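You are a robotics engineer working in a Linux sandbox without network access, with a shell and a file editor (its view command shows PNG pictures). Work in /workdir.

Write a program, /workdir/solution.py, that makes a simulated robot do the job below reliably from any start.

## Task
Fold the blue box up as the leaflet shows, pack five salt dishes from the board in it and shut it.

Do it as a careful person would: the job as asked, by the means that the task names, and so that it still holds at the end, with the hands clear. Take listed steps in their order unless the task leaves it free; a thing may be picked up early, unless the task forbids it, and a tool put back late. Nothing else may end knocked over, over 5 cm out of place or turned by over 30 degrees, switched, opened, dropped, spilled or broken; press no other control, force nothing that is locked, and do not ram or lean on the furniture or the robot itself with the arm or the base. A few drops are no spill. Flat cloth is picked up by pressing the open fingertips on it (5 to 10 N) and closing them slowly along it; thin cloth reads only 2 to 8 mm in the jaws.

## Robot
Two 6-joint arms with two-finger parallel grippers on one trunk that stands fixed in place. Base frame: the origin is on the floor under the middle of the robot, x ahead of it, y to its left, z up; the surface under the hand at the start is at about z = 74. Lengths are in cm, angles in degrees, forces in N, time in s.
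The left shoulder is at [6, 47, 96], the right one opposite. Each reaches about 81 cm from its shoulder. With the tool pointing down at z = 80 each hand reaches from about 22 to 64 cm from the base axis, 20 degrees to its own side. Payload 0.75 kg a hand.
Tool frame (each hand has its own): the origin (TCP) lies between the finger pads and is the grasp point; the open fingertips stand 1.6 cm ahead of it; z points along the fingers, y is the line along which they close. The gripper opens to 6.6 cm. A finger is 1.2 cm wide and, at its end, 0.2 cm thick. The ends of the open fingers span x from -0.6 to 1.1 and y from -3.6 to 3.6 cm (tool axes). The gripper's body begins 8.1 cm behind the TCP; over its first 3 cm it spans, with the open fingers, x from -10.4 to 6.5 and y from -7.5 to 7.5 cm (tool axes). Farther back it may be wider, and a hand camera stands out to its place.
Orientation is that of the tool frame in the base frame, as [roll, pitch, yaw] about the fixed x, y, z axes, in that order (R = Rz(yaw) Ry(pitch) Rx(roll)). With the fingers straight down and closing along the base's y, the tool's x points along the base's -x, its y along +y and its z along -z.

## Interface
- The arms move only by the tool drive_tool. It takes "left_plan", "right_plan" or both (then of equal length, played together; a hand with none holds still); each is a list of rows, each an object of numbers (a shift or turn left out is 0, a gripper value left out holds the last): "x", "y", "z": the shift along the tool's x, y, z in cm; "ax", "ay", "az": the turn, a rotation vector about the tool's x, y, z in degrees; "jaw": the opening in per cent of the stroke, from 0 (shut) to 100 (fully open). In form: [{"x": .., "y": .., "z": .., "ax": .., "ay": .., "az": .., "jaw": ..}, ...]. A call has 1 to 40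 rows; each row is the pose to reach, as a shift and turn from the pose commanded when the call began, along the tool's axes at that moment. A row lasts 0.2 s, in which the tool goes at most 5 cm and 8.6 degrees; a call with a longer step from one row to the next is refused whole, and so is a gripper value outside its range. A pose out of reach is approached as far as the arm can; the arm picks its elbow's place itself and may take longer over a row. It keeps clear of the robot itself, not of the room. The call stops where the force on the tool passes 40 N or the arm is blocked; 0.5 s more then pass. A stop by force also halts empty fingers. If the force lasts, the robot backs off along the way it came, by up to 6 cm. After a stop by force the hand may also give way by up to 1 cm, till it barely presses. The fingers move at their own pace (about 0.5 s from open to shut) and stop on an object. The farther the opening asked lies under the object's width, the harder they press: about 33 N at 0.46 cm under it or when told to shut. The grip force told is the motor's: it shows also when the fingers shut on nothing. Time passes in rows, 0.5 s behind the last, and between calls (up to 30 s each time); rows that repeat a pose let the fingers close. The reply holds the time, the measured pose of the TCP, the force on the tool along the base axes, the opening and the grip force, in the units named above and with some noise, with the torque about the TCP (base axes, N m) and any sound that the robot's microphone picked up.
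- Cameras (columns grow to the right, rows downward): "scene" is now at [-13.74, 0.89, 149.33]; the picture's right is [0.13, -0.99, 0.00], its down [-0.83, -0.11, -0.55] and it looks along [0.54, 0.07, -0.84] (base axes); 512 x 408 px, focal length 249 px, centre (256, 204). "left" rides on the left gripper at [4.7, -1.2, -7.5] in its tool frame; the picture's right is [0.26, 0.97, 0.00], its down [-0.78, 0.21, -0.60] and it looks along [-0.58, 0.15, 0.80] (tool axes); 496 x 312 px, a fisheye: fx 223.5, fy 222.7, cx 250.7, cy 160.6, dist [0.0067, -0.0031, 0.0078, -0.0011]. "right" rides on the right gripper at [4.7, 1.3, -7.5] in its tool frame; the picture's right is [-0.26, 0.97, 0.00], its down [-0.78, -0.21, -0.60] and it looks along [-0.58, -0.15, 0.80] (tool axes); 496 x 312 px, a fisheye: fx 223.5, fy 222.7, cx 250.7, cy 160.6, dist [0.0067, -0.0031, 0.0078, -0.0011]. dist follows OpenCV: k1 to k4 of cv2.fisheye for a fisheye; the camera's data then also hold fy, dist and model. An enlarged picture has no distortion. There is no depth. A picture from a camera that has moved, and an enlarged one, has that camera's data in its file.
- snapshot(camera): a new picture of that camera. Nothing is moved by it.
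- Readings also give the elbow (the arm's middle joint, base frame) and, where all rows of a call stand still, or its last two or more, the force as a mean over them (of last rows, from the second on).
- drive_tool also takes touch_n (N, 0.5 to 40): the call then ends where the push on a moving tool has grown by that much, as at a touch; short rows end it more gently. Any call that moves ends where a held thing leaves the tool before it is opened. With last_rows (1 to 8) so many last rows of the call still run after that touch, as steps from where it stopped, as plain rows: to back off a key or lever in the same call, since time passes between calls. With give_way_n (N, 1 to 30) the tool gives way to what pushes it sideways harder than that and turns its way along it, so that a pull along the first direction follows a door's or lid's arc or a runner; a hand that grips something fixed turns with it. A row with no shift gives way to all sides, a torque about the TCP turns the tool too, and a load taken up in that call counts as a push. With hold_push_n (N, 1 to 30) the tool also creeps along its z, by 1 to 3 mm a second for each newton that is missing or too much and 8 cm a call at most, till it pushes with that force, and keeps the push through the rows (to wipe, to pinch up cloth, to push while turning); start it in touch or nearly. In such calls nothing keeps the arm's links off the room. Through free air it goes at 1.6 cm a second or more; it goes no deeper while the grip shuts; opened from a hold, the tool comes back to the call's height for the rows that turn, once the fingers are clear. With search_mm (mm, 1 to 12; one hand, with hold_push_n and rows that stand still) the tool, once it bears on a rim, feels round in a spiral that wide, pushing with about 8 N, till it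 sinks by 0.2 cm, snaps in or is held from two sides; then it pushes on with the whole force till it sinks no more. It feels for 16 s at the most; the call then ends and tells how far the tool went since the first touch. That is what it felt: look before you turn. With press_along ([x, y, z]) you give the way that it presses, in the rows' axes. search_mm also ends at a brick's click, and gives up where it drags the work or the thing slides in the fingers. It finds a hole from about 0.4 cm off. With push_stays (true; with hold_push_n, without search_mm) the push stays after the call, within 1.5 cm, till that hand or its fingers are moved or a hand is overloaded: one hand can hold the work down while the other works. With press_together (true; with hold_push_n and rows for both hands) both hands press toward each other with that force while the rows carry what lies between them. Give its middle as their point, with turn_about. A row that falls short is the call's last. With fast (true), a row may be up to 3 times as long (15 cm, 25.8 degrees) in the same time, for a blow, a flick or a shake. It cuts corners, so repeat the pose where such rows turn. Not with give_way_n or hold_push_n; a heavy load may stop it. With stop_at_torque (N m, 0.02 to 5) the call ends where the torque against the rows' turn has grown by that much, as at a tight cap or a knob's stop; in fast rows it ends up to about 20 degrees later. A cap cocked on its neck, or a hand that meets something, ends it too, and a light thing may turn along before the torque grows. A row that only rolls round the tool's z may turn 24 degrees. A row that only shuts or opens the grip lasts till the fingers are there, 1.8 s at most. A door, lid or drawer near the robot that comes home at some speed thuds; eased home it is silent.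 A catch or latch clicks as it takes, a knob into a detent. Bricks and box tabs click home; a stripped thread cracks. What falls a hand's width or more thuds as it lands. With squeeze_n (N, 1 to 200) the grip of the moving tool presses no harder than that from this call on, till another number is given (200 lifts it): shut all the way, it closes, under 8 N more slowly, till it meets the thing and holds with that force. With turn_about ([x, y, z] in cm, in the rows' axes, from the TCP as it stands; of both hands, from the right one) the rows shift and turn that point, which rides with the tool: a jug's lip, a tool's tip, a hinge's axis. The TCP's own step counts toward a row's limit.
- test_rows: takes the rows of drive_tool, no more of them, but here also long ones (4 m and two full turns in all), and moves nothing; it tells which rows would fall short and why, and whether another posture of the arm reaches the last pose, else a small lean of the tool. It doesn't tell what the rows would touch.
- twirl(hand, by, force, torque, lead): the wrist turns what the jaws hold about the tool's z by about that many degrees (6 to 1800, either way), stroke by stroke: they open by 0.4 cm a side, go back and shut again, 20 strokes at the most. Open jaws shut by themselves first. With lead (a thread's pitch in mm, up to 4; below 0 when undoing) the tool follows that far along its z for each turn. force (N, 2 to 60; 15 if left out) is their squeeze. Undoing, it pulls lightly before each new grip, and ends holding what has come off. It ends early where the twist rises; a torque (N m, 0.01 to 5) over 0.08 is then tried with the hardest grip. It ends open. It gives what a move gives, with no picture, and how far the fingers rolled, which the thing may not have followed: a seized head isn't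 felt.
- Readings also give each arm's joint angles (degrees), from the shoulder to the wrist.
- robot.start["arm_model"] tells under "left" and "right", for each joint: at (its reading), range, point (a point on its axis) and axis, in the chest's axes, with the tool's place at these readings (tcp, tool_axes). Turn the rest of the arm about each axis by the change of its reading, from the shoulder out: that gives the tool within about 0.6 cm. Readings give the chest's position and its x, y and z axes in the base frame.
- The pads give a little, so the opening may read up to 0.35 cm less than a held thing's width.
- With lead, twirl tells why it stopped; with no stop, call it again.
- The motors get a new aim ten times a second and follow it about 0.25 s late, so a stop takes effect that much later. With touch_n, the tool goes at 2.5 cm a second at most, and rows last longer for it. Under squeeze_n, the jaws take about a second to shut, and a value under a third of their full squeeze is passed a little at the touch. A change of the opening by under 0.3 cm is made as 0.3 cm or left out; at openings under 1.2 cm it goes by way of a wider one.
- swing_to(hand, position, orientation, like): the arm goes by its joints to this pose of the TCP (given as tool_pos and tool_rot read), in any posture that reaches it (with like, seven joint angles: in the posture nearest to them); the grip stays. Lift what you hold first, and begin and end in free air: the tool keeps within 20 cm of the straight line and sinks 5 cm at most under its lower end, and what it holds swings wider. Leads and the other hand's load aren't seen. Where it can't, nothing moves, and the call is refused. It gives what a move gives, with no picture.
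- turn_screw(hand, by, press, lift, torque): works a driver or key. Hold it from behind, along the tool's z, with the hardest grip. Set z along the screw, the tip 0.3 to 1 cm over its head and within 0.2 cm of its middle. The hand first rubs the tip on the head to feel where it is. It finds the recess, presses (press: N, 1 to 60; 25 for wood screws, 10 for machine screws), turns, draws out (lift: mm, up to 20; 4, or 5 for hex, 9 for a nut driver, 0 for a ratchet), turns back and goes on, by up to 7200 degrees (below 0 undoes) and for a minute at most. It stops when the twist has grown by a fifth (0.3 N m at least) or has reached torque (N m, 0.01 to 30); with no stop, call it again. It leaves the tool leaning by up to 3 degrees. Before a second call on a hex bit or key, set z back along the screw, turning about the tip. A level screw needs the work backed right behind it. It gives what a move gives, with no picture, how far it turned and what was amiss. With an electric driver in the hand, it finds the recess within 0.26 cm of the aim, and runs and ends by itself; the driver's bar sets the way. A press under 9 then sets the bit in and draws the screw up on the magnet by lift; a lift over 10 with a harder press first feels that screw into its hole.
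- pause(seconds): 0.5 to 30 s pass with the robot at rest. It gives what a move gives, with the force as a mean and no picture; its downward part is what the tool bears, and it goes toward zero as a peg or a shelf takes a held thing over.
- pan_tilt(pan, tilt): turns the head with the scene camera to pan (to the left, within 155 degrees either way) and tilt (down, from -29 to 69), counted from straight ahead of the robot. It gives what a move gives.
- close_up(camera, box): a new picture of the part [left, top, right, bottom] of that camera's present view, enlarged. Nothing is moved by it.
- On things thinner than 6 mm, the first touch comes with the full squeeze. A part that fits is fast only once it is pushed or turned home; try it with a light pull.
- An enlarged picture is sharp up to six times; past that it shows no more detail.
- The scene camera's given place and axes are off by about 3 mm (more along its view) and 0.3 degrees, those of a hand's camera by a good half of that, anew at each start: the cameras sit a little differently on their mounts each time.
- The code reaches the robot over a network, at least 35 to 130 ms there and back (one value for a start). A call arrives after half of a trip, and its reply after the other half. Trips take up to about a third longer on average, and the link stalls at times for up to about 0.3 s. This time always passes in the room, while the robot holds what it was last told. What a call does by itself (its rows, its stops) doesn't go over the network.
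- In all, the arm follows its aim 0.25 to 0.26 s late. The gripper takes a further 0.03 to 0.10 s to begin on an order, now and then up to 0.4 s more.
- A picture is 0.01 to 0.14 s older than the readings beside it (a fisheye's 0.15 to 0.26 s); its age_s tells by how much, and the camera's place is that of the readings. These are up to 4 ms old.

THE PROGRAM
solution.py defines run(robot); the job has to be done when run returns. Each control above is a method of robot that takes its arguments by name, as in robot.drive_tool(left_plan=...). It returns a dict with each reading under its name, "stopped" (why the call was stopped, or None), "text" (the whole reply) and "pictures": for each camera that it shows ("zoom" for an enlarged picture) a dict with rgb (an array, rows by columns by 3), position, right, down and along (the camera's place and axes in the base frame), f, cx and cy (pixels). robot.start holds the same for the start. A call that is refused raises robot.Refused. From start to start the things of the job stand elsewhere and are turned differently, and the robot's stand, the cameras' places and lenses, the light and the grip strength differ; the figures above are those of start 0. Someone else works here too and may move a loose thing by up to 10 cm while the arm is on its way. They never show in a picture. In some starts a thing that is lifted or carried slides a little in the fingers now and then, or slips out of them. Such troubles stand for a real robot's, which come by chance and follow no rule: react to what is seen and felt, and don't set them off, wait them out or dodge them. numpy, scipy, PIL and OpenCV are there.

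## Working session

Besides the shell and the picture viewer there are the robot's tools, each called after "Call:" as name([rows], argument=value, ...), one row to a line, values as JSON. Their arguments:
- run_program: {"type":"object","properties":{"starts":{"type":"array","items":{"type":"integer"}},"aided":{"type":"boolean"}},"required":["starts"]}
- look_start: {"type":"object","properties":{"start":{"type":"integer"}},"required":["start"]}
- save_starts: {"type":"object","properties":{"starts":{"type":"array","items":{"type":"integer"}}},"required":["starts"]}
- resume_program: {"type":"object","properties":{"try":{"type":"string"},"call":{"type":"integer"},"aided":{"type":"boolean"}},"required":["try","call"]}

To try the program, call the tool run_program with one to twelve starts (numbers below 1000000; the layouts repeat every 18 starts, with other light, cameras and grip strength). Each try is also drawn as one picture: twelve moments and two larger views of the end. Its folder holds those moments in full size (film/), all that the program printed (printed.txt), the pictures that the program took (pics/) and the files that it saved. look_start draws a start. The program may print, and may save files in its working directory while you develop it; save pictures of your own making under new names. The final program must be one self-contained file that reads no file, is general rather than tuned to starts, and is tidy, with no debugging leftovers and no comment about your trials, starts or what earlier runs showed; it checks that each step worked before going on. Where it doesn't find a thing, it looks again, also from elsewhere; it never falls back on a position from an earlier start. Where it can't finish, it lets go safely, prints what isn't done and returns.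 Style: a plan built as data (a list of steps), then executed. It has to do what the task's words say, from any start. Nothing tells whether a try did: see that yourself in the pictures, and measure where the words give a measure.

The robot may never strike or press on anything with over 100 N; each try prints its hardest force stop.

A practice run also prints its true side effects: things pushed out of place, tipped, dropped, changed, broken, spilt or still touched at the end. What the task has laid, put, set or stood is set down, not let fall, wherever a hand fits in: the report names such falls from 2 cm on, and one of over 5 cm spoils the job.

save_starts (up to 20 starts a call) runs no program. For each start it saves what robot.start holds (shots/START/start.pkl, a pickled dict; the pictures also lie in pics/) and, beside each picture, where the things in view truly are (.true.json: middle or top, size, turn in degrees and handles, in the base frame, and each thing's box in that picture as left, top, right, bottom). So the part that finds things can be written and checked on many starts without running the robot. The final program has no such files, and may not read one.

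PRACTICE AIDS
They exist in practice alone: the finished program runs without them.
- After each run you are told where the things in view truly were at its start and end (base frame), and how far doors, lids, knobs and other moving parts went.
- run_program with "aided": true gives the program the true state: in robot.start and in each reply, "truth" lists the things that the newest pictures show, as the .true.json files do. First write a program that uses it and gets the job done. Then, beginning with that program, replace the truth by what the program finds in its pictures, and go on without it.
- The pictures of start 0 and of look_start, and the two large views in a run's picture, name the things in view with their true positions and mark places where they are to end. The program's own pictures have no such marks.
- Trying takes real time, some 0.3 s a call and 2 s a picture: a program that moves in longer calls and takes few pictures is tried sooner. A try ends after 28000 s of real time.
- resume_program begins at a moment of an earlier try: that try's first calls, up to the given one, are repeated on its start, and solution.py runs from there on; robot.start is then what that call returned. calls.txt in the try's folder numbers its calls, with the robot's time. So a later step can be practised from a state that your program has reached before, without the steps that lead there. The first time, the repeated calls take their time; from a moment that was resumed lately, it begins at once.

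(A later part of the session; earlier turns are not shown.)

```bash
cd /workdir; cat src/a_geometry.py src/b_arm.py src/c_box.py src/c_hand.py
```

```text
import re
from collections import namedtuple
from itertools import product

import cv2
import numpy as np
from scipy.ndimage import map_coordinates
from scipy.optimize import least_squares
from scipy.spatial import ConvexHull
from scipy.spatial.distance import cdist
from scipy.spatial.transform import Rotation


class Trouble(Exception):
    """A step did not work and cannot be put right."""


# ---------------------------------------------------------------- geometry (cm, degrees)

X_AXIS, Y_AXIS, Z_AXIS = np.eye(3)


def vec(*values):
    return np.array(values, float)


def unit(v):
    return v / np.maximum(np.linalg.norm(v, axis=-1, keepdims=True), 1e-12)


def sind(a):
    return np.sin(np.radians(a))


def cosd(a):
    return np.cos(np.radians(a))


def wrap(a):
    return (a + 180.0) % 360.0 - 180.0


def rot(rotvec):
    return cv2.Rodrigues(np.radians(np.asarray(rotvec, float)))[0]


def rotvec(R):
    return Rotation.from_matrix(R).as_rotvec(degrees=True)


def rot_y(a):
    c, s = cosd(a), sind(a)
    return np.array([[c, 0, s], [0, 1, 0], [-s, 0, c]])


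def rot_z(a):
    c, s = cosd(a), sind(a)
    return np.array([[c, -s, 0], [s, c, 0], [0, 0, 1]])


def frame(R=np.eye(3), p=(0, 0, 0)):
    T = np.eye(4)
    T[:3, :3], T[:3, 3] = R, p
    return T


def shifted(T, by):
    return frame(T[:3, :3], T[:3, 3] + by)


def inverse(T):
    return frame(T[:3, :3].T, -T[:3, :3].T @ T[:3, 3])


def apply(T, points):
    return np.asarray(points, float) @ T[:3, :3].T + T[:3, 3]


def nudge(six):
    """A small shift and turn as a frame."""
    return frame(rot(six[3:]), six[:3])


def about(point, turn):
    """The frame that turns by a rotation vector about a point."""
    R = rot(turn)
    return frame(R, point - R @ point)


def blend(A, B, t):
    R = A[:3, :3] @ rot(t * rotvec(A[:3, :3].T @ B[:3, :3]))
    return frame(R, (1 - t) * A[:3, 3] + t * B[:3, 3])


def apart(A, B):
    """Distance and angle between two frames."""
    c = (np.trace(A[:3, :3].T @ B[:3, :3]) - 1) / 2
    return np.linalg.norm(A[:3, 3] - B[:3, 3]), np.degrees(np.arccos(np.clip(c, -1, 1)))


# ---------------------------------------------------------------- the arms

SIDES = ("left", "right")
SIGN = {"left": 1, "right": -1}
UPPER_ARM, FOREARM, WRIST_TO_TCP = vec(6, 0, 30), 30.0, 19.97
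JOINT_LOW, JOINT_HIGH = vec(-172, -100, 6, -172, -100, -172), vec(172, 68, 172, 172, 122, 172)
TIP = frame(p=(0.25, 0, 1.6))       # midway between the fingertips, in the tool frame
STROKE = 6.6
STICTION = vec(0.14, 1.2, 0.4, 0.12, 0.27, 0.15)        # by how much a moving joint trails its aim
STIFFNESS = vec(75, 460, 400, 135, 65, 18)              # of the joints, N cm per degree


def read_pose(reply, side):
    R = Rotation.from_euler("xyz", reply[side + "_tool_rot"], degrees=True).as_matrix()
    return frame(R, reply[side + "_tool_pos"])


def camera_frame(picture):
    axes = np.c_[picture["right"], picture["down"], picture["along"]]
    return frame(Rotation.from_matrix(axes).as_matrix(), picture["position"])


class Arm:
    """One arm: its kinematics, what it was last told, and the errors of its readings."""

    def __init__(self, side, start):
        self.side, self.spin = side, -SIGN[side]
        self.shoulder = vec(*start["arm_model"][side]["point"][1]) + np.round(start["chest position"], 1)
        self.command = read_pose(start, side)
        self.camera = inverse(self.command) @ camera_frame(start["pictures"][side])
        self.offset = np.zeros(6)       # true joint angles less the readings
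        self.mount = np.zeros(6)        # true place of the hand camera on its mount
        self.bias = np.zeros(6)         # further lead that the joints need, whichever way they move
        self.drag = np.zeros(6)         # and the part of it that changes with the way
        self.sense = np.zeros(6)        # the way each joint moved last
        self.read(start)
        self.goal = self.joints         # the readings it was last sent to
        self.push = np.zeros(3)         # the force it was last told to exert
        self.opening = self.gap         # the opening it was last told

    def read(self, reply):
        self.joints = np.delete(vec(*reply[self.side + "_joint angles"]), 2)
        finer = self.solve(read_pose(reply, self.side), self.joints)
        if finer is not None and np.abs(finer - self.joints).max() < 1.0:
            self.joints = finer
        self.gap = reply[self.side + "_finger_gap"]
        self.force = vec(*reply[self.side + "_contact_force"])

    def links(self, q):
        """Elbow, wrist and tool frame at joint angles q."""
        R = rot_z(self.spin * q[0]) @ rot_y(q[1])
        elbow = self.shoulder + R @ UPPER_ARM
        R = R @ rot_y(q[2]) @ rot_z(self.spin * q[3])
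        wrist = elbow + FOREARM * R[:, 2]
        R = R @ rot_y(q[4]) @ rot_z(self.spin * q[5])
        return elbow, wrist, frame(R, wrist + WRIST_TO_TCP * R[:, 2])

    def tool(self, q):
        return self.links(q)[2]

    def solve(self, T, near=None):
        """Joint angles for a tool frame, or None where it is out of reach."""
        w = T[:3, 3] - WRIST_TO_TCP * T[:3, 2] - self.shoulder
        a, b, d = np.linalg.norm(UPPER_ARM), FOREARM, np.linalg.norm(w)
        if not abs(a - b) < d < a + b:
            return None
        heading, crank = np.degrees(np.arctan2(w[1], w[0])), np.degrees(np.arctan2(UPPER_ARM[0], UPPER_ARM[2]))
        lift = np.degrees(np.arctan2(np.hypot(w[0], w[1]), w[2]) - np.arccos((a * a + d * d - b * b) / (2 * a * d))) - crank
        bend = 180 - np.degrees(np.arccos((a * a + b * b - d * d) / (2 * a * b))) + crank
        M = (rot_z(heading) @ rot_y(lift + bend)).T @ T[:3, :3]
        roll, pitch, twist = np.degrees([np.arctan2(M[1, 2], M[0, 2]), np.arccos(np.clip(M[2, 2], -1, 1)),
                                         np.arctan2(M[2, 1], -M[2, 0])])
        if near is not None and abs(wrap(self.spin * roll - near[3])) > 90:
            roll, pitch, twist = roll + 180, -pitch, twist + 180
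        return vec(self.spin * heading, lift, bend, wrap(self.spin * roll), pitch, wrap(self.spin * twist))

    def tip(self, q=None):
        """The true frame of the fingertips."""
        return self.tool((self.joints if q is None else q) + self.offset) @ TIP

    def joints_for(self, tip, near=None):
        """The readings at which the fingertips truly are in this frame."""
        q = self.solve(tip @ inverse(TIP), near)
        return None if q is None else q - self.offset

    def eye(self, q):
        """The true frame of the hand camera at the readings q."""
        return self.tool(q + self.offset) @ self.camera @ nudge(self.mount)

    def limbs(self, q):
        """Points along the forearm."""
        elbow, wrist, _ = self.links(q)
        return np.linspace(wrist, elbow, 9)

    def ease(self, q):
        """How far the arm is from its limits and its singular postures; 0 at the limit, 1 or more when at ease."""
        span = np.linalg.norm(self.links(q)[1] - self.shoulder)
        return min((59 - span) / 2, (span - 18) / 4, (q[4] - 10) / 6, (q - JOINT_LOW).min() / 4,
                   (JOINT_HIGH - q).min() / 4)

    def resign(self):
        """Take the present posture as the one that was asked for."""
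        self.command, self.sense = self.tool(self.joints), np.zeros(6)

    def give(self, q, force):
        """By how much the aims must lead for the fingertips to push with this force."""
        if not np.any(force):
            return np.zeros(6)
        slope = np.array([self.tip(q + d)[:3, 3] - self.tip(q - d)[:3, 3] for d in 0.5 * np.eye(6)])
        return np.degrees(slope @ force) / STIFFNESS

    def lead(self, q):
        """By how much the aims must lead against friction and sag; the shoulder's share grows with the reach."""
        reach = np.linalg.norm((self.links(q)[1] - self.shoulder)[:2]) - 45
        shoulder = (0.019 * self.sense[1] - 0.027) * reach - 0.35
        return self.sense * (STICTION + self.drag) + self.bias + vec(0, shoulder, 0, 0, 0, 0)

    def aims(self, path, forces):
        """Motor aims along a path of readings."""
        aims, turned = [], self.joints
        for q, force in zip(path, forces):
            step = q - turned
            moves = (step * self.sense > 0) | (np.abs(step) > 0.08)
            self.sense = np.where(moves, np.sign(step), self.sense)
            turned = np.where(moves, q, turned)
            aims.append(q + self.lead(q) + self.give(q, force))
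        self.goal = path[-1]
        return aims

    def learn(self, before, joints):
        """Take up what is left between goal and reading, in the given joints."""
        left = np.clip(self.goal - self.joints, -1.0, 1.0)
        telling = (np.abs(self.joints - before) > 0.1) | (left * self.sense > 0)
        left = left * telling * joints
        self.bias += 0.5 * left
        self.drag = np.clip(self.drag + 0.2 * left * self.sense, -0.5 * STICTION, 0.5 * STICTION)


def hand(heading, lean=0.0, bank=0.0):
    """Fingers down, the hand camera looking toward `heading`; the fingertips lead that way by `lean`
    and to its left by `bank`."""
    return rot_z(heading) @ rot_y(-lean) @ rot((bank, 0, 0)) @ np.diag([-1.0, 1, -1])


# ---------------------------------------------------------------- the box
# Box axes: x from the front wall to the lid, y to the left, z up; the origin is on the table under the floor's middle.

CARD = 0.27
HALF_X, HALF_Y, WALL = 6.14, 13.15, 3.95
EAR_X, FRONT_EAR_END, BACK_EAR_END = 5.85, 10.78, 10.45
SIDE_TOP, TOP_END, INNER_END, TAB_END = 17.0, 10.7, 14.37, 14.67
LID_END, LID_Y, TUCK_END, WING_END = 21.25, 12.72, 24.35, 15.75
BEND_X = HALF_X + WALL


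def mirrored(half):
    return half + [(x, -y) for x, y in reversed(half)]


def make_panels():
    """name: (parent, point on the crease, axis of the fold, outline on the flat blank)"""
    panels = {
        "floor": (None, (0, 0), (0, 1), mirrored([(-HALF_X, HALF_Y), (HALF_X, HALF_Y)])),
        "front": ("floor", (-HALF_X, 0), (0, 1), mirrored([(-BEND_X, HALF_Y), (-HALF_X, HALF_Y)])),
        "top": ("front", (-BEND_X, 0), (0, 1), mirrored([(-TOP_END, 12.8), (-BEND_X, 12.8)])),
        "inner": ("top", (-TOP_END, 0), (0, 1), mirrored([(-INNER_END, 5.45), (-TAB_END, 5.6), (-TAB_END, 8.8),
                                                          (-INNER_END, 8.95), (-INNER_END, 12.5), (-TOP_END, 12.8)])),
        "back": ("floor", (HALF_X, 0), (0, -1), mirrored([(HALF_X, HALF_Y), (BEND_X, HALF_Y)])),
        "lid": ("back", (BEND_X, 0), (0, -1), mirrored([(BEND_X, LID_Y), (LID_END, LID_Y)])),
        "tuck": ("lid", (LID_END, 0), (0, -1), mirrored([(LID_END, 12.15), (TUCK_END, 11.0)])),
    }
    for side, s in SIGN.items():
        for name, parent, point, axis, outline in (
                ("side", "floor", (0, HALF_Y), (s, 0),
                 [(-EAR_X, HALF_Y), (-EAR_X, SIDE_TOP), (EAR_X, SIDE_TOP), (EAR_X, HALF_Y)]),
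                ("front ear", side + " side", (-EAR_X, 15), (0, 1),
                 [(-EAR_X, 13.45), (-FRONT_EAR_END, 13.45), (-FRONT_EAR_END, 15.8), (-8.95, 16.8), (-EAR_X, 16.8)]),
                ("back ear", side + " side", (EAR_X, 15), (0, -1),
                 [(EAR_X, 16.8), (8.5, 16.8), (BACK_EAR_END, 15.8), (BACK_EAR_END, 13.45), (EAR_X, 13.45)]),
                ("wing", "lid", (15, LID_Y), (s, 0),
                 [(10.65, LID_Y), (10.75, 13.3), (11.2, 13.95), (12.2, 14.8), (13.95, WING_END), (19.45, WING_END),
                  (20.6, LID_Y)])):
            panels[side + " " + name] = (parent, (point[0], s * point[1]), axis, [(x, s * y) for x, y in outline][::s])
    return panels


PANELS = make_panels()
CREASES = list(PANELS)[1:]
GRID = 20


def panel_masks():
    masks = np.zeros((len(PANELS), 44 * GRID, 38 * GRID), np.uint8)
    for mask, (_, _, _, outline) in zip(masks, PANELS.values()):
        corners = (np.array(outline) + (17, 19)) * GRID - 0.5
        cv2.fillPoly(mask, [np.round(corners[:, ::-1] * 16).astype(np.int32)], 1, shift=4)
    return masks.astype(bool)


PANEL_MASKS = panel_masks()


def on_panel(name, points):
    """Which of these points of the flat blank lie within a panel's outline."""
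    mask = PANEL_MASKS[list(PANELS).index(name)]
    cell = np.floor(np.clip((points[:, :2] + (17, 19)) * GRID, 0, np.array(mask.shape) - 1)).astype(int)
    return mask[cell[:, 0], cell[:, 1]]


def panel_points(name):
    """Points along a panel's outline and across its face."""
    corners = np.c_[PANELS[name][3], np.full(len(PANELS[name][3]), CARD / 2)]
    rim = [np.linspace(a, b, int(np.linalg.norm(b - a) / 0.7) + 1, endpoint=False)
           for a, b in zip(corners, np.roll(corners, -1, 0))]
    grid = np.array(list(product(np.arange(-15, 25, 1.3), np.arange(-16.9, 17, 1.3), [CARD / 2])))
    return np.concatenate(rim + [grid[on_panel(name, grid)]])


PANEL_POINTS = {name: panel_points(name) for name in PANELS}


class Box:
    """Where the box lies and how far each crease is folded."""

    def __init__(self, pose, angles=None):
        self.pose = pose
        self.angles = dict(angles or dict.fromkeys(CREASES, 0.0))

    def folded(self, angles):
        return Box(self.pose, {**self.angles, **angles})

    def frames(self):
        """For each panel, the frame that takes it from the flat blank to the room."""
        frames = {"floor": self.pose}
        for name in CREASES:
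            parent, point, axis, _ = PANELS[name]
            frames[name] = frames[parent] @ about(vec(*point, CARD / 2), self.angles[name] * vec(*axis, 0))
        return frames

    def at(self, *point):
        return apply(self.pose, point)

    def hand(self, heading, lean=0.0, bank=0.0):
        return self.pose[:3, :3] @ hand(heading, lean, bank)

    def tipped(self, name, angle):
        """The box turned about one of the floor's creases, with that panel left lying on the table."""
        _, point, axis, _ = PANELS[name]
        turn = about(vec(*point, CARD / 2), -angle * vec(*axis, 0))
        return Box(self.pose @ turn, {**self.angles, name: angle})

    def points(self, skip=()):
        """Points of all panels, and which of them belong to the panels in `skip`."""
        frames = self.frames()
        return (np.concatenate([apply(frames[name], p) for name, p in PANEL_POINTS.items()]),
                np.concatenate([np.full(len(p), name in skip) for name, p in PANEL_POINTS.items()]))


# ---------------------------------------------------------------- the hand's shape, in the fingertips' frame

def finger_section(depth, count):
    """Points across the finger on the +y side, its inner face at y = 0."""
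    return [(x, y, -depth) for x in np.linspace(-0.5 - 0.37 * depth, 0.5 + 0.21 * depth, count)
            for y in (0.096 * depth, 0.15 + 0.42 * depth)]


def block(x0, x1, y0, y1, z0, z1, spacing=1.4):
    """Points on the faces of a block."""
    low, high = vec(x0, y0, z0), vec(x1, y1, z1)
    axes = [np.linspace(a, b, int(np.ceil((b - a) / spacing)) + 1) for a, b in zip(low, high)]
    points = np.stack(np.meshgrid(*axes), -1).reshape(-1, 3)
    return points[((points == low) | (points == high)).any(1)]


def planes(points):
    return np.unique(ConvexHull(points).equations.round(6), axis=0)


def outside(solid, points):
    """How far the points are at least from a convex solid; negative inside it."""
    return (points @ solid[:, :3].T + solid[:, 3]).max(1)


FINGER = np.concatenate([finger_section(depth, 7) for depth in np.arange(0, 7, 0.12)])
FINGER_COARSE = np.concatenate([finger_section(depth, 3) for depth in np.linspace(0, 8.8, 9)])
BODY_PARTS = [block(-4, 2.6, -7.5, 7.5, -11.4, -8.8), block(2.6, 6.2, -2.8, 2.8, -11, -8.6),
              block(-11.6, -2.5, -2.2, 2.2, -15.3, -11), block(-2.8, 2.8, -3.2, 3.2, -22, -11.4, 2.0)]
BODY = np.concatenate(BODY_PARTS)
FINGER_SOLID, BODY_SOLIDS = planes(FINGER_COARSE), [planes(part) for part in BODY_PARTS]
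LINK_RADIUS = 3.2


def finger(which, gap, points=FINGER):
    return (points + vec(0, gap / 2, 0)) * vec(1, which, 1)


def hand_points(gap):
    return np.r_[finger(1, gap, FINGER_COARSE), finger(-1, gap, FINGER_COARSE), BODY]


def hand_distance(pose, gap, points):
    """How far each point is from the fingers and from the rest of a hand."""
    local = apply(inverse(pose), points)
    body = np.min([outside(solid, local) for solid in BODY_SOLIDS], 0)
    local[:, 1] = np.abs(local[:, 1]) - gap / 2
    return outside(FINGER_SOLID, local), body


def touching(box, name, spot, R, which, gap, face=-1):
    """The frame of the fingertips at which one finger, its tip over a spot of a panel, just touches the panel's
    outer (-1) or inner (1) face. R is the hand's orientation in the room."""
    panel = box.frames()[name]
    local = inverse(panel) @ frame(R)
    local[:3, 3] = vec(*spot, 0) - local[:3, 1] * which * gap / 2
    points = apply(local, finger(which, gap))
    nearest = (face * points[on_panel(name, points), 2]).min()
    local[2, 3] += (1 + face) * CARD / 2 - face * nearest
    return panel @ local
```

```bash
cd /workdir; cat src/e_rig.py src/f_bench.py
```

```text
# ---------------------------------------------------------------- moving

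FREE, LOADED, PRESSING = np.ones(6), vec(0, 1, 1, 0, 0, 0), np.zeros(6)     # the joints that correct their aims
ROW_KEYS = ("x", "y", "z", "ax", "ay", "az")
OTHER = {"left": "right", "right": "left"}

# A place on a hand's way: the fingertips' frame, the opening, the push, and the box's shape at that moment.
Way = namedtuple("Way", "pose gap force box", defaults=(np.zeros(3), None))


class Blocked(Trouble):
    """A move was stopped on its way."""


def plan_rows(arm, aims, gaps):
    """The rows for these aims, long steps split, and for each row the aim that it leads to."""
    rows, index, last = [], [], arm.command
    for k, (q, gap) in enumerate(zip(aims, gaps)):
        pose = arm.tool(q)
        distance, angle = apart(last, pose)
        count = int(max(distance / 4.7, angle / 8.2)) + 1
        for part in range(1, count + 1):
            step = inverse(arm.command) @ blend(last, pose, part / count)
            rows.append(dict(zip(ROW_KEYS, map(float, np.r_[step[:3, 3], rotvec(step[:3, :3])])),
                             jaw=float(np.clip(100 * gap / STROKE, 0, 100))))
            index.append(k)
        last = pose
    return rows, index


class Rig:
    """Both arms, moved one at a time along tracks of (readings, opening, push)."""

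    def __init__(self, robot):
        self.robot = robot
        self.arms = {side: Arm(side, robot.start) for side in SIDES}
        self.heard, self.slipped = "", False

    def take(self, reply):
        for arm in self.arms.values():
            arm.read(reply)
        self.heard += "".join(re.findall(r"heard:(.*)", reply["text"]))

    def wait(self, seconds):
        self.take(self.robot.pause(seconds=seconds))

    def drive(self, side, track, mode):
        """One call. Returns the number of the track's points that were reached."""
        arm = self.arms[side]
        path, gaps, forces = zip(*track)
        aims, before = arm.aims(path, forces), arm.joints
        rows, index = plan_rows(arm, aims, gaps)
        reply = self.robot.drive_tool(**{side + "_plan": rows})
        self.take(reply)
        short = re.search(r"out of reach.*?row (\d+)", reply["text"])
        if not reply["stopped"] and not short:
            arm.command, arm.opening, arm.push = arm.tool(aims[-1]), gaps[-1], forces[-1]
            arm.strain = aims[-1] - arm.joints - arm.lead(arm.goal)
            arm.learn(before, mode)
            return len(track)
        self.slipped = "left the tool" in (reply["stopped"] or "")
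        row = short or re.search(r"row (\d+)", reply["stopped"])
        last = index[min(int(row.group(1)), len(index)) - 1] if row else len(track) - 1
        arm.goal, arm.opening, arm.push = arm.joints, gaps[last], np.zeros(3)
        arm.command = arm.tool(arm.joints + arm.lead(arm.joints))
        if reply["stopped"]:
            for each in self.arms.values():
                each.resign()
        if short:
            raise Blocked(f"the {side} hand cannot reach its way")
        return int(np.argmin([apart(arm.tip(q), arm.tip())[0] for q in path[:last + 1]]))

    def play(self, side, track, mode, stops=2):
        """Follow a track; after a stop by force the other hand takes up its work again and the rest goes slower."""
        while track:
            done = self.drive(side, track[:34], mode)
            stopped, track = done < len(track[:34]), track[done:]
            if stopped:
                other = self.arms[OTHER[side]]
                self.drive(OTHER[side], [(other.goal, other.opening, share * other.push) for share in (0.3, 0.7, 1)],
                           PRESSING)
                stops -= 0.3 if self.slipped else 1
                if stops < 0:
                    raise Blocked(f"the {side} hand meets too much force")
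                starts = [self.arms[side].goal] + [point[0] for point in track]
                track = [(q, *point[1:]) for start, point in zip(starts, track)
                         for q in ((start + point[0]) / 2, point[0])]

    def track(self, side, ways, speed):
        arm = self.arms[side]
        last, q, track = Way(arm.tip(arm.goal), arm.opening, arm.push), arm.goal, []
        for way in ways:
            distance, angle = apart(last.pose, way.pose)
            seconds = max(distance / speed, angle / 25, abs(way.gap - last.gap) / 8,
                          np.linalg.norm(way.force - last.force) / 20)
            for t in np.linspace(0, 1, max(1, int(np.ceil(seconds / 0.2))) + 1)[1:]:
                q = arm.joints_for(blend(last.pose, way.pose, t))
                if q is None:
                    raise Blocked(f"the {side} hand cannot reach its way")
                track.append((q, last.gap + t * (way.gap - last.gap), last.force + t * (way.force - last.force)))
            last = way
        return track

    def go(self, side, ways, speed=10.0, mode=FREE, settle=0, dwell=0):
        """Move straight from way to way; returns by how much the fingertips miss the last one."""
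        arm, track = self.arms[side], self.track(side, ways, speed)
        self.play(side, track + track[-1:] * dwell, mode)
        for _ in range(settle):
            if apart(arm.tip(), ways[-1].pose)[0] > 0.1:
                self.play(side, track[-1:], mode)
        return arm.tip()[:3, 3] - ways[-1].pose[:3, 3]


# ---------------------------------------------------------------- keeping clear

PLATE_EDGE, PLATE_TOP = 17.5, 83.3      # the plate that the arms stand on
AMPLE = 1.5                             # clearance that counts as enough


def arm_cloud(arm, ways):
    """What an arm takes up along its ways: points of the hand and of the forearm's axis."""
    return (np.concatenate([apply(way.pose, hand_points(way.gap)) for way in ways]),
            np.concatenate([arm.limbs(arm.joints_for(way.pose)) for way in ways]))


def clearance(arm, ways, table, things, other=None, touched=(), needed=-np.inf):
    """The least room that an arm has along its ways, in cm, its ease counted in; ends early once below `needed`.
    `things` are points to keep off, `other` is the other arm's cloud; the fingers may meet the `touched` panels."""
    least = AMPLE
    postures = [arm.joints_for(way.pose) for way in ways]
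    if any(q is None for q in postures):
        return -np.inf
    least = min(least, AMPLE * min(arm.ease(q) for q in postures))
    for way, q in zip(ways, postures):
        if least < needed:
            break
        limbs, points = arm.limbs(q), apply(way.pose, hand_points(way.gap))
        middle = apply(way.pose, (0, 0, -10))
        rooms = [np.maximum(points[:, 0] - PLATE_EDGE, points[:, 2] - PLATE_TOP).min() - 0.7,
                 points[-len(BODY):, 2].min() - table]
        cloud = things if other is None else np.r_[things, other[0]]
        near = cloud[np.linalg.norm(cloud - middle, axis=1) < 16]
        if len(near):
            rooms.append(np.min(hand_distance(way.pose, way.gap, near)))
        if other is not None:
            rooms.append(np.min(hand_distance(way.pose, way.gap, other[1])) - LINK_RADIUS)
            rooms.append(cdist(limbs, other[1]).min() - 2 * LINK_RADIUS)
        rooms.append(cdist(limbs, cloud[::3]).min() - LINK_RADIUS)
        if way.box is not None:
            card, meant = way.box.points(touched)
            fingers, body = hand_distance(way.pose, way.gap, card)
            rooms += [body.min(), fingers[~meant].min() + (0.0 if not touched else 0.2 if "floor" == touched[0] else 1.0)]
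        least = min(least, *rooms)
    return least


# ---------------------------------------------------------------- the work bench

# A piece of work for one hand: the ways in, through the work and out again, and the panels that it may touch.
Stroke = namedtuple("Stroke", "enter work leave touched")
ROOMY = 1.0         # a posture with this clearance is taken without a further search


def all_ways(stroke):
    return stroke.enter + stroke.work + stroke.leave


def flipped(stroke, turn):
    """The same stroke with the hand turned about its fingers."""
    def flip(ways):
        return [way._replace(pose=way.pose @ frame(rot_z(turn))) for way in ways]

    return Stroke(flip(stroke.enter), flip(stroke.work), flip(stroke.leave), stroke.touched)


class Bench(Rig):
    """The arms with what they know of the room."""

    def __init__(self, robot):
        super().__init__(robot)
        self.box, self.table = None, 74.0
        self.things = np.zeros((1, 3))
        self.holding = dict.fromkeys(SIDES)     # the way at which a hand presses on the card

    def here(self, side):
        arm = self.arms[side]
        return Way(arm.tip(arm.goal), arm.opening)

    def room(self, side, ways, other=None, touched=(), needed=-np.inf):
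        return clearance(self.arms[side], ways, self.table, self.things, other, touched, needed)

    def choose(self, side, make, variants, other=None):
        """The first variant whose stroke has room enough, else the one with the most."""
        best = (-0.3, None)
        for variant in variants:
            stroke = make(*variant)
            room = self.room(side, all_ways(stroke), other, stroke.touched, best[0])
            if room > best[0]:
                best = room, variant
            if room >= ROOMY:
                break
        if best[1] is None:
            raise Trouble(f"the {side} hand has no room for its work")
        self.note(side, make.__name__, best)
        return best[1]

    def note(self, *what):
        pass

    def above(self, way, height=7.0):
        """The same way with the lower fingertip lifted to a height over the table."""
        lowest = way.pose[2, 3] - abs(way.pose[2, 1]) * way.gap / 2
        return Way(shifted(way.pose, max(1.0, self.table + height - lowest) * Z_AXIS), way.gap, box=way.box)

    def route(self, side, goal):
        """The roomiest of some routes through the air, with its clearance."""
        arm, start = self.arms[side], self.here(side)
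        q0, q1 = arm.goal, arm.joints_for(goal.pose)
        other = arm_cloud(self.arms[OTHER[side]], [self.here(OTHER[side])])
        count = int(max(apart(start.pose, goal.pose)[0] / 2.5, np.abs(q1 - q0).max() / 8)) + 3
        best = (-np.inf, None)
        for lift, straight in product((0, 4, 9, 15), (1, 0)):
            ways = []
            for t in np.linspace(0, 1, count + 1)[1:]:
                pose = arm.tip(q0 + t * (q1 - q0))
                line = start.pose[:3, 3] + t * (goal.pose[:3, 3] - start.pose[:3, 3])
                rise = lift * min(1, 4 * t, 4 - 4 * t) * Z_AXIS
                ways.append(Way(shifted(pose, straight * (line - pose[:3, 3]) + rise), goal.gap, box=self.box))
            room = self.room(side, ways[:-1], other, needed=best[0])
            if room > best[0]:
                best = room, ways
            if room >= ROOMY:
                break
        return best

    def travel(self, side, goal):
        self.let_go(side)
        room, ways = self.route(side, goal)
        if room < 0.3 and not self.holding[OTHER[side]]:
            self.park(OTHER[side])
            room, ways = self.route(side, goal)
        if room < -0.3:
            raise Trouble(f"the {side} hand finds no way through")
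        self.go(side, ways, speed=14)

    def park(self, side):
        """Take a hand out of the way, and out of the scene camera's view of the box."""
        s = SIGN[side]
        goal = Way(frame(hand(-40 * s), (36, 24 if s > 0 else -52, self.table + 16)), self.arms[side].opening)
        if apart(self.here(side).pose, goal.pose)[0] > 1:
            self.let_go(side)
            self.go(side, self.route(side, goal)[1], speed=14)

    # -------------------------------------------- holding the card down

    def pressing(self, x, y, heading, lean, bank, gap, boxes, touched):
        """Fingertips on the card that lies on the table, while the box takes the given shapes."""
        pose = frame(self.box.hand(heading, lean, bank), self.box.at(x, y, CARD))
        pose = shifted(pose, (pose[2, 3] - apply(pose, hand_points(gap))[:, 2].min()) * Z_AXIS)
        down = Way(pose, gap, box=self.box)
        return Stroke([self.above(down), self.above(down, 1.3)], [down._replace(box=box) for box in boxes], [], touched)

    def press(self, side, stroke, force):
        other = arm_cloud(self.arms[OTHER[side]], [self.here(OTHER[side])])
        if self.room(side, [way._replace(box=None) for way in stroke.enter], other) < ROOMY:
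            self.park(OTHER[side])
        self.travel(side, stroke.enter[0])
        self.go(side, stroke.enter[1:], settle=1)
        down = stroke.work[0]
        self.go(side, [down, Way(down.pose, down.gap, -force * Z_AXIS)], speed=2, mode=PRESSING)
        self.holding[side] = stroke

    def let_go(self, side):
        stroke, self.holding[side] = self.holding[side], None
        if stroke:
            self.go(side, stroke.enter[::-1], speed=12, mode=PRESSING)

    def bearing(self, side, point):
        """The way from an arm's shoulder to a point, in degrees from the box's x."""
        way = (point - self.arms[side].shoulder) @ self.box.pose[:3, :3]
        return np.degrees(np.arctan2(way[1], way[0]))

    def hold_for(self, worker, stroke, spots, panels=(), force=15.0):
        """Let the other hand hold the card down at the first of the spots that leaves room for the stroke."""
        side, touched = OTHER[worker], ("floor", *panels)
        other = arm_cloud(self.arms[worker], all_ways(stroke)[::2] + stroke.work[-1:])
        boxes = [way.box for way in stroke.work[::-4]]
        now = self.holding[side]
        if now and now.touched == touched and min(
                np.linalg.norm(now.work[0].pose[:3, 3] - self.box.at(*spot, CARD)) for spot in spots) < 1.5:
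            if self.room(side, [now.work[0]._replace(box=box) for box in boxes], other, touched) >= 0.7 * ROOMY:
                return

        def holder(gap, spot, turn, lean):
            return self.pressing(*spot, self.bearing(side, self.box.at(*spot, 0)) + turn, lean, 0, gap, boxes, touched)

        variant = self.choose(side, holder, product((STROKE, 3.5), spots, (0, 25, -25, 50, -50), (12, 24, 30, 36, 0)), other)
        self.let_go(worker)
        self.press(side, holder(*variant), force)

    # -------------------------------------------- folding with one finger

    def finger_way(self, box, name, spot, R, which, gap=STROKE, off=0.0):
        """One finger at a panel's outer face, or `off` from it, and above the table."""
        pose = shifted(touching(box, name, spot, R, which, gap), -off * box.frames()[name][:3, 2])
        lowest = apply(pose, finger(which, gap)[:14])[:, 2].min()
        return Way(shifted(pose, max(0.0, self.table + 0.2 - lowest) * Z_AXIS), gap, box=box)

    def work(self, side, stroke, speed=4.0):
        self.travel(side, stroke.enter[0])
        self.go(side, stroke.enter[1:], settle=1)
        self.go(side, stroke.work, speed=speed, mode=LOADED)

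    def perform(self, side, stroke, wait, speed=4.0):
        self.work(side, stroke, speed)
        self.wait(wait)
        self.check(side)
        self.go(side, stroke.leave, speed=8, mode=LOADED)

    def check(self, side):
        pass
```

```bash
cd /workdir; cat src/g_folds.py
```

```text
FLAP = ("front", "top", "inner")


def settled(held):
    """The angle to which a crease springs back after it was held for some seconds."""
    return 0.635 * held - 7


class Folder(Bench):
    """The folds of the leaflet."""

    def floor_spots(self, side, xs, nearest):
        """Places on the floor for a holding hand, from `nearest` back toward its own side."""
        s = SIGN[side]
        return [(x, y) for y in np.arange(nearest, 9.1 * s, 1.5 * s) for x in xs]

    def drag(self, goal):
        """Slide the flat blank to a new place under two fingertips."""
        poses = [blend(self.box.pose, goal, t) for t in np.linspace(0, 1, 5)]

        def slide(heading, lean):
            press = self.pressing(3.0, 0, heading, lean, 0, STROKE, [self.box], ("floor",))
            hold = inverse(self.box.pose) @ press.work[0].pose
            ways = [Way(pose @ hold, STROKE, box=Box(pose, self.box.angles)) for pose in poses]
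            return press._replace(work=ways, leave=[self.above(ways[-1])])

        stroke = slide(*self.choose("right", slide, product((0, 30, 60, -30), (0, 12))))
        self.press("right", stroke, 8.0)
        pull = 3.0 * unit(goal[:3, 3] - self.box.pose[:3, 3]) - 8.0 * Z_AXIS
        self.go("right", [way._replace(force=pull) for way in stroke.work[1:]], speed=4, mode=PRESSING)
        self.holding["right"], self.box = None, stroke.work[-1].box
        self.go("right", stroke.leave, mode=PRESSING)

    def peel_side(self, force=5.0):
        """Push a fingertip against the right side's edge and lift the edge by friction."""
        name, out = "right side", -self.box.pose[:3, 1]

        def edge(bank, x, lean, level=0.1):
            R = self.box.hand(0, lean, bank)

            def way(angle, off, up=0.0, push=0.0):
                box = self.box.folded({name: angle})
                panel = box.frames()[name]
                point = apply(panel, (x, -SIDE_TOP - off, level)) + up * Z_AXIS
                return Way(frame(R, point + R[:, 1] * STROKE / 2), STROKE, push * panel[:3, 1], box)

            start = self.box.angles[name]
            lift = [way(start + (45 - start) * t, -0.15 - 0.15 * t, push=force) for t in np.linspace(0, 1, 10)]
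            return Stroke([self.above(way(start, 0.5)), way(start, 0.4, 0.7)],
                          [way(start, 0.4, -0.25), way(start, 0.3), way(start, -0.05)] + lift,
                          [way(45, 0), way(45, 1.3), self.above(way(45, 1.3), 5)],
                          (name, "right front ear", "right back ear"))

        variant = self.choose("right", edge, product((45, 40, 35), (0, 3, -3), (0, -10, 10)))
        self.hold_for("right", edge(*variant), self.floor_spots("left", (0,), -1.0))
        self.look()
        stroke = edge(*variant)
        self.travel("right", stroke.enter[0])
        self.go("right", stroke.enter[1:], settle=2)
        landed = self.go("right", stroke.work[:1], speed=2, mode=PRESSING)[2] - 0.25
        stroke = edge(*variant, 0.12 + landed)
        self.go("right", stroke.work[1:3], speed=2, mode=PRESSING)
        self.go("right", stroke.work[3:4], speed=2, mode=PRESSING)
        for way in stroke.work[4:]:
            self.go("right", [way], speed=2, mode=LOADED)
        self.wait(4)
        self.check("right")
        self.go("right", stroke.leave, speed=5, mode=PRESSING)

    def fold_side(self, side, peak=171, wait=8):
        """Bend a side wall well past where it is to stand, since it springs back."""
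        s, name = SIGN[side], side + " side"

        def overbend(bank, heading, x, gap=2.4):
            R, start = self.box.hand(heading, 0, -s * bank), self.box.angles[name]

            def way(angle, off=0.0):
                return self.finger_way(self.box.folded({name: angle}), name, (x, s * (HALF_Y + 3.0)), R, s, gap, off)

            first = way(start, 0.4)
            first = first._replace(pose=shifted(first.pose, 1.5 * s * self.box.pose[:3, 1]))
            back = [way(angle) for angle in np.linspace(peak, 0.58 * peak, 6)[1:]] + [way(0.5 * peak, 0.8)]
            return Stroke([self.above(first), first],
                          [way(start, 0.3)] + [way(t) for t in np.r_[start + 5:min(peak, 120):9, 120:peak:2, peak]],
                          back + [self.above(back[-1])], (name, side + " front ear", side + " back ear"))

        variant = self.choose(side, overbend, product((30, 24, 36), (0, -12, 12), (0, -3, 3)))
        self.hold_for(side, overbend(*variant), self.floor_spots(OTHER[side], (0,), 1.0 * s))
        self.look()
        self.perform(side, overbend(*variant), wait)

    def fold_ear(self, side, end):
        """Pinch an ear from above and swing it in by the wrist, well past square."""
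        s, e, name = SIGN[side], {"front": -1, "back": 1}[end], f"{side} {end} ear"

        def ear(peak, heading):
            start, wall = self.box.angles[name], self.box.angles[side + " side"]
            spot, turn = (e * (EAR_X + 2.8), s * (HALF_Y + 2.0), CARD / 2), rot((-90 * s, 0, 0)) @ hand(heading)

            def way(angle, gap=0.0):
                share = np.interp(angle - max(start, 0), (0, 30), (0, 1)) * (gap == 0)
                box = self.box.folded({name: angle, side + " side": wall + share * (90.5 - wall)})
                panel = box.frames()[name]
                return Way(frame(panel[:3, :3] @ turn, apply(panel, spot)), gap, -3.0 * share * Z_AXIS, box)

            around, done = way(start, 3.0), way(settled(peak), 2.0)
            return Stroke([self.above(around, 7.5), self.above(around, 4.8), around],
                          [way(start)] * 3 + [way(t) for t in np.r_[start + 6:peak:7, peak]],
                          [way(t) for t in np.linspace(peak, settled(peak), 7)[1:]] + [done, self.above(done, 7.5)],
                          (name, side + " side"))

        variant = self.choose("right", ear, product((152, 125, 100), (0, 180)))
        if side == "right":
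            self.hold_for("right", ear(*variant), self.floor_spots("left", (0,), 3.0))
        else:
            self.park("left")
        self.look()
        self.perform("right", ear(*variant), 7)

    def pin_for(self, stroke, name, spots):
        """The left hand's shut fingertips hold a panel on the table, close to its crease."""
        other = arm_cloud(self.arms["right"], all_ways(stroke))
        boxes = [way.box for way in stroke.work[::-3]]

        def pin(spot, turn, lean, bank):
            heading = self.bearing("left", self.box.at(*spot, 0)) + turn
            return self.pressing(*spot, heading, lean, bank, 0.0, boxes, (name, "floor"))

        variant = self.choose("left", pin, product(spots, (0, -25, 25, -50), (12, 24, 36), (0, 12, -12)), other)
        self.press("left", pin(*variant), 16.0)

    def crease_by_lever(self, name):
        """Start a crease of the floor: the left hand pins the panel, the right one lifts the floor by the right side."""
        x, share, pins = {"left side": (2.5, 1.0, [(x, HALF_Y + 1.2) for x in (2, 0, 4)]),
                          "front": (2.8, 0.6, [(-HALF_X - 1.2, y) for y in (1, 4, 6)])}[name]

        def lever(angle, lean):
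            wall = self.box.frames()["right side"] @ frame(p=(x, -HALF_Y - 1.2, CARD / 2))
            grip = inverse(self.box.pose) @ wall @ frame(rot((90, 0, 0)) @ hand(0, -np.sign(x) * lean))

            def way(tip, gap=0.0):
                box = self.box.tipped(name, tip)
                R = (self.box.tipped(name, share * tip).pose @ grip)[:3, :3]
                return Way(frame(R, box.at(*grip[:3, 3])), gap, box=box)

            around = way(0, 2.5)
            over = around._replace(pose=around.pose @ frame(p=(0, 0, -3.8)))
            return Stroke([self.above(over, 9), over, around], [way(t) for t in np.linspace(0, angle, 9)],
                          [around, over, self.above(over, 9)], ("right side", "floor"))

        variant = self.choose("right", lever, product((50, 44), (15, 5, -5, 25) if share < 1 else (0, -12, 12)))
        self.pin_for(lever(*variant), name, pins)
        self.look()
        stroke = lever(*variant)
        self.travel("right", stroke.enter[0])
        self.go("right", stroke.enter[1:2], settle=1)
        self.go("right", stroke.enter[2:], speed=5)
        self.go("right", stroke.work[:1], mode=PRESSING, dwell=2)
        self.go("right", stroke.work[1:], speed=6, mode=LOADED)
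        self.wait(6)
        self.check("right")
        self.go("right", stroke.work[:3:-1], speed=10, mode=LOADED)
        self.let_go("left")
        self.go("right", stroke.work[3::-1], speed=8, mode=LOADED)
        self.go("right", stroke.leave, mode=PRESSING)

    def lifting(self, wall, name, spot, reach, gives, R, touched):
        """A finger goes under a flap from the right and pushes a wall up against the ears."""
        start = self.box.angles[wall]

        def way(t, off=0.0):
            box = self.box.folded({wall: start + t * (90 - start)})
            box = box.folded({flap: box.angles[flap] + t * give for flap, give in gives.items()})
            return self.finger_way(box, name, spot, R, -1, off=off)

        def beside(way):
            return way._replace(pose=shifted(way.pose, -(spot[1] + reach + 1.3) * self.box.pose[:3, 1]))

        first, back = way(0, 0.3), [way(t) for t in (0.85, 0.7, 0.55)] + [way(0.4, 0.3)]
        return Stroke([self.above(beside(first), 9), beside(first)], [first] + [way(t) for t in np.linspace(0.08, 1, 10)],
                      back + [beside(back[-1]), self.above(beside(back[-1]), 11)], touched)

    def raise_front(self):
        def under_flap(x, bank, heading, lean):
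            return self.lifting("front", "inner", (x, -11.3), 12.6, {"top": 7, "inner": 5},
                                self.box.hand(heading, lean, bank), FLAP)

        variant = self.choose("right", under_flap, product((-12.4, -11.5), (30, 24, 40), (10, 25, 40), (0, -12, -24)))
        self.hold_for("right", under_flap(*variant), self.floor_spots("left", (4.5,), 3.0), ("back",))
        self.look()
        self.perform("right", under_flap(*variant), 5)

    def straddling(self, pose, spare, box):
        """From a frame with shut fingers inside the front wall, the way with the other finger `spare` before it."""
        local = inverse(box.pose) @ pose
        wall = apply(inverse(local), [(-HALF_X - CARD / 2, local[1, 3], z) for z in (min(WALL, local[2, 3]), WALL + 0.2)])
        gap = (wall[:, 1] + 0.096 * np.minimum(wall[:, 2], 0)).max() + spare
        return Way(pose @ frame(p=(0, gap / 2, 0)), gap, box=box)

    def roll_front(self):
        """One finger rolls the inner wall over the ears until its tabs meet the floor. A slanted pinch then lifts
        them over it, and a loose grip strokes them down into their slots."""
        def rolled(y, lean, x, z, bank, spare=0.0):
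            box = self.box.folded(dict(zip(FLAP, (90, 80, 100))))
            return self.straddling(frame(box.hand(90, lean, bank), box.at(x, y, z)), spare, box)

        def roll(y, lean):
            front, top, inner = [self.box.angles[name] for name in FLAP]
            shapes = [(front, top, inner, 0, 2.9), (90, top + 6, inner + 4, -18, 3.2),
                      (91, max(45, top + 12), max(8, inner + 6), -18, 2.7), (90, 85, max(15, inner + 12), -3, 2.8),
                      (89, 97, max(35, inner + 18), 14, 3.2), (89, 97, 54, 26, 3.55)]

            def way(t, off=0.0):
                *angles, bank, along = [np.interp(t, range(len(shapes)), values) for values in zip(*shapes)]
                box = self.box.folded(dict(zip(FLAP, angles)))
                pose = self.finger_way(box, "inner", (-TOP_END - along, y), box.hand(90, lean, bank), -1, 0.0, off).pose
                if t < 3:
                    gap = np.interp(t, (0.5, 2.25), (0, way(3).gap))
                    return Way(pose @ frame(p=(0, gap / 2, 0)), gap, box=box)
                return self.straddling(pose, np.interp(t, (3, 5), (0.7, 0.3)), box)

            first, opened = way(0, 0.8), rolled(y, lean, -4.6, 1.8, 3, 0.8)
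            return Stroke([self.above(first, 11), first], [way(t) for t in np.linspace(0.25, 5, 20)],
                          [rolled(y, lean, -5.4, 1.2, 34), opened, self.above(opened, 10)], FLAP + ("right front ear",))

        variant = self.choose("right", roll, product((-8.0, -6), (5, 15, -5)))
        self.hold_for("right", roll(*variant), self.floor_spots("left", (4.5,), 3.0), ("back",))
        self.look()
        stroke, arm = roll(*variant), self.arms["right"]
        wide, shut = stroke.work[-1], rolled(*variant, -5.4, 1.3, 26)
        self.heard = ""
        self.work("right", stroke._replace(work=stroke.work[:-3]))
        for _ in range(5):
            self.go("right", stroke.work[-3:-1], speed=3, mode=LOADED, settle=2)
            self.go("right", [wide], speed=3, mode=PRESSING)
            self.check("right")
            gaps = [STROKE] * 2
            while len(gaps) < 16 and gaps[-2] - arm.gap > 0.04:
                gaps.append(arm.gap)
                share = np.clip((wide.gap - arm.gap + 0.4) / (wide.gap - shut.gap), 0, 1)
                self.go("right", [Way(blend(wide.pose, shut.pose, share), 0.0)], speed=3, mode=PRESSING, dwell=6)
                self.check("right")
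            if arm.gap < 2.0:
                self.go("right", [Way(about(self.box.at(-HALF_X, 0, WALL), 12 * self.box.pose[:3, 1]) @ shut.pose, 0.0)],
                        speed=2, mode=PRESSING, dwell=6)
                self.check("right")
                loose = [rolled(*variant, -5.35, z, bank, 0.05) for z, bank in ((1.5, 26), (1.5, 14), (1.4, 3), (1.0, 3))]
                self.go("right", loose, speed=2, mode=PRESSING, dwell=6)
                self.check("right")
            if "click" in self.heard:
                break
        self.go("right", stroke.leave[1:], speed=6, mode=PRESSING)

    def crease_back(self):
        """Start the back wall's crease: take the box by its front wall and tip it over that crease."""
        def tipping(angle, y, lean):
            def way(tip, gap=0.0):
                box = self.box.tipped("back", tip)
                return Way(box.pose @ frame(hand(90, lean, np.interp(tip, (0, 12), (0, 6))), (-HALF_X + 0.3, y, 1.2)),
                           gap, box=box)

            around = way(0, 3.0)
            return Stroke([self.above(around, 8), self.above(around, 5), around],
                          [way(t) for t in np.linspace(0, angle, 11)], [around, self.above(around, 8)],
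                          FLAP + ("right front ear", "floor"))

        self.park("left")
        self.look()
        stroke = tipping(*self.choose("right", tipping, product((48, 42, 36), (-4, -8), (5, 15, -5))))
        self.travel("right", stroke.enter[0])
        self.go("right", stroke.enter[1:], speed=6, settle=1)
        self.go("right", stroke.work[:1], mode=PRESSING, dwell=2)
        self.go("right", stroke.work[1:], speed=6, mode=LOADED)
        self.wait(6)
        self.check("right")
        self.go("right", stroke.work[-2::-1], speed=8, mode=LOADED)
        self.go("right", stroke.leave, mode=PRESSING)

    def clamp_for(self, stroke):
        """The left hand takes the front wall and presses the box on the table."""
        other = arm_cloud(self.arms["right"], all_ways(stroke)[::2] + stroke.work[-1:])
        boxes = [way.box for way in stroke.work[::-4]]

        def clamp(y, lean, turn):
            around = Way(frame(self.box.hand(-90, lean), self.box.at(-HALF_X + 0.3, y, 1.4)), 3.0, box=self.box)
            work = [Way(around.pose, 0.0, box=box) for box in boxes]
            return flipped(Stroke([self.above(around, 8), self.above(around, 5), around], work, [],
                                  FLAP + ("left front ear",)), turn)

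        now = self.holding["left"]
        if now and now.touched[0] == "front" and self.room(
                "left", [now.work[0]._replace(box=box) for box in boxes], other, now.touched) >= 0.7 * ROOMY:
            return
        self.press("left", clamp(*self.choose("left", clamp, product((3, 5, 7), (15, 25, 35, 45), (0, 180)), other)), 12.0)

    def raise_back(self):
        def under_wing(x, bank, heading, lean):
            return self.lifting("back", "right wing", (x, -14.2), WING_END, {"lid": 8, "right wing": 6},
                                self.box.hand(heading, lean, bank), ("right wing", "lid", "back"))

        variant = self.choose("right", under_wing, product((17.5, 15), (40, 50, 30), (-10, 0, -25), (12, 24, 0)))
        self.clamp_for(under_wing(*variant))
        self.look()
        self.perform("right", under_wing(*variant), 6)

    def gripping(self, box, name, spot, slant=0.0, gap=0.0, down=0.0):
        """The fingers on both faces of a panel of the lid, pointing toward the back wall."""
        panel = box.frames()[name]
        return Way(frame(panel[:3, :3] @ rot_y(90) @ hand(90, 0, slant), apply(panel, (*spot, CARD / 2))),
                   gap, -down * Z_AXIS, box)

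    def crease_lid(self):
        """Take the lid from above and bend it forward, so that afterwards it stands upright by itself."""
        def bend(peak, y, tilt, turn):
            back, lid, depth = self.box.angles["back"], self.box.angles["lid"], 5.3

            def way(back, lid, slant=0.0, spare=0.0):
                gap = max(0.0, depth * (sind(-slant) - 0.096 * cosd(slant)) + CARD) * (slant < 0) + 2 * spare
                way = self.gripping(self.box.folded({"back": back, "lid": lid}), "lid", (TUCK_END - depth, y), slant, gap)
                return way._replace(pose=way.pose @ frame(p=(0, (spare - gap / 2 + CARD / 2) * (gap > 0), 0)))

            slant = min(-1.0, back + lid + tilt - 90)
            around, upright = way(back, lid, slant, 0.8), max(0.0, lid - tilt)
            rising = [way(back + t * (90 - back), lid, (1 - t) * slant) for t in np.linspace(0, 1, 8)]
            done = way(50, settled(peak), 0, 1.3)
            return flipped(Stroke([self.above(around, 17), around], rising + [way(90, t, -5) ._replace(gap=0.0) for t in np.linspace(lid + 6, peak, 9)],
                                  [way(90 - 40 * t, peak + t * (settled(peak) - peak)) for t in np.linspace(0.15, 1, 7)]
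                                  + [done, self.above(done, 20)], ("lid", "tuck")), turn)

        self.park("left")
        self.look()
        self.perform("right", bend(*self.choose("right", bend, product((66, 58, 50), (-2, -6), (10, 0), (0, 180)))), 7, speed=6)
```

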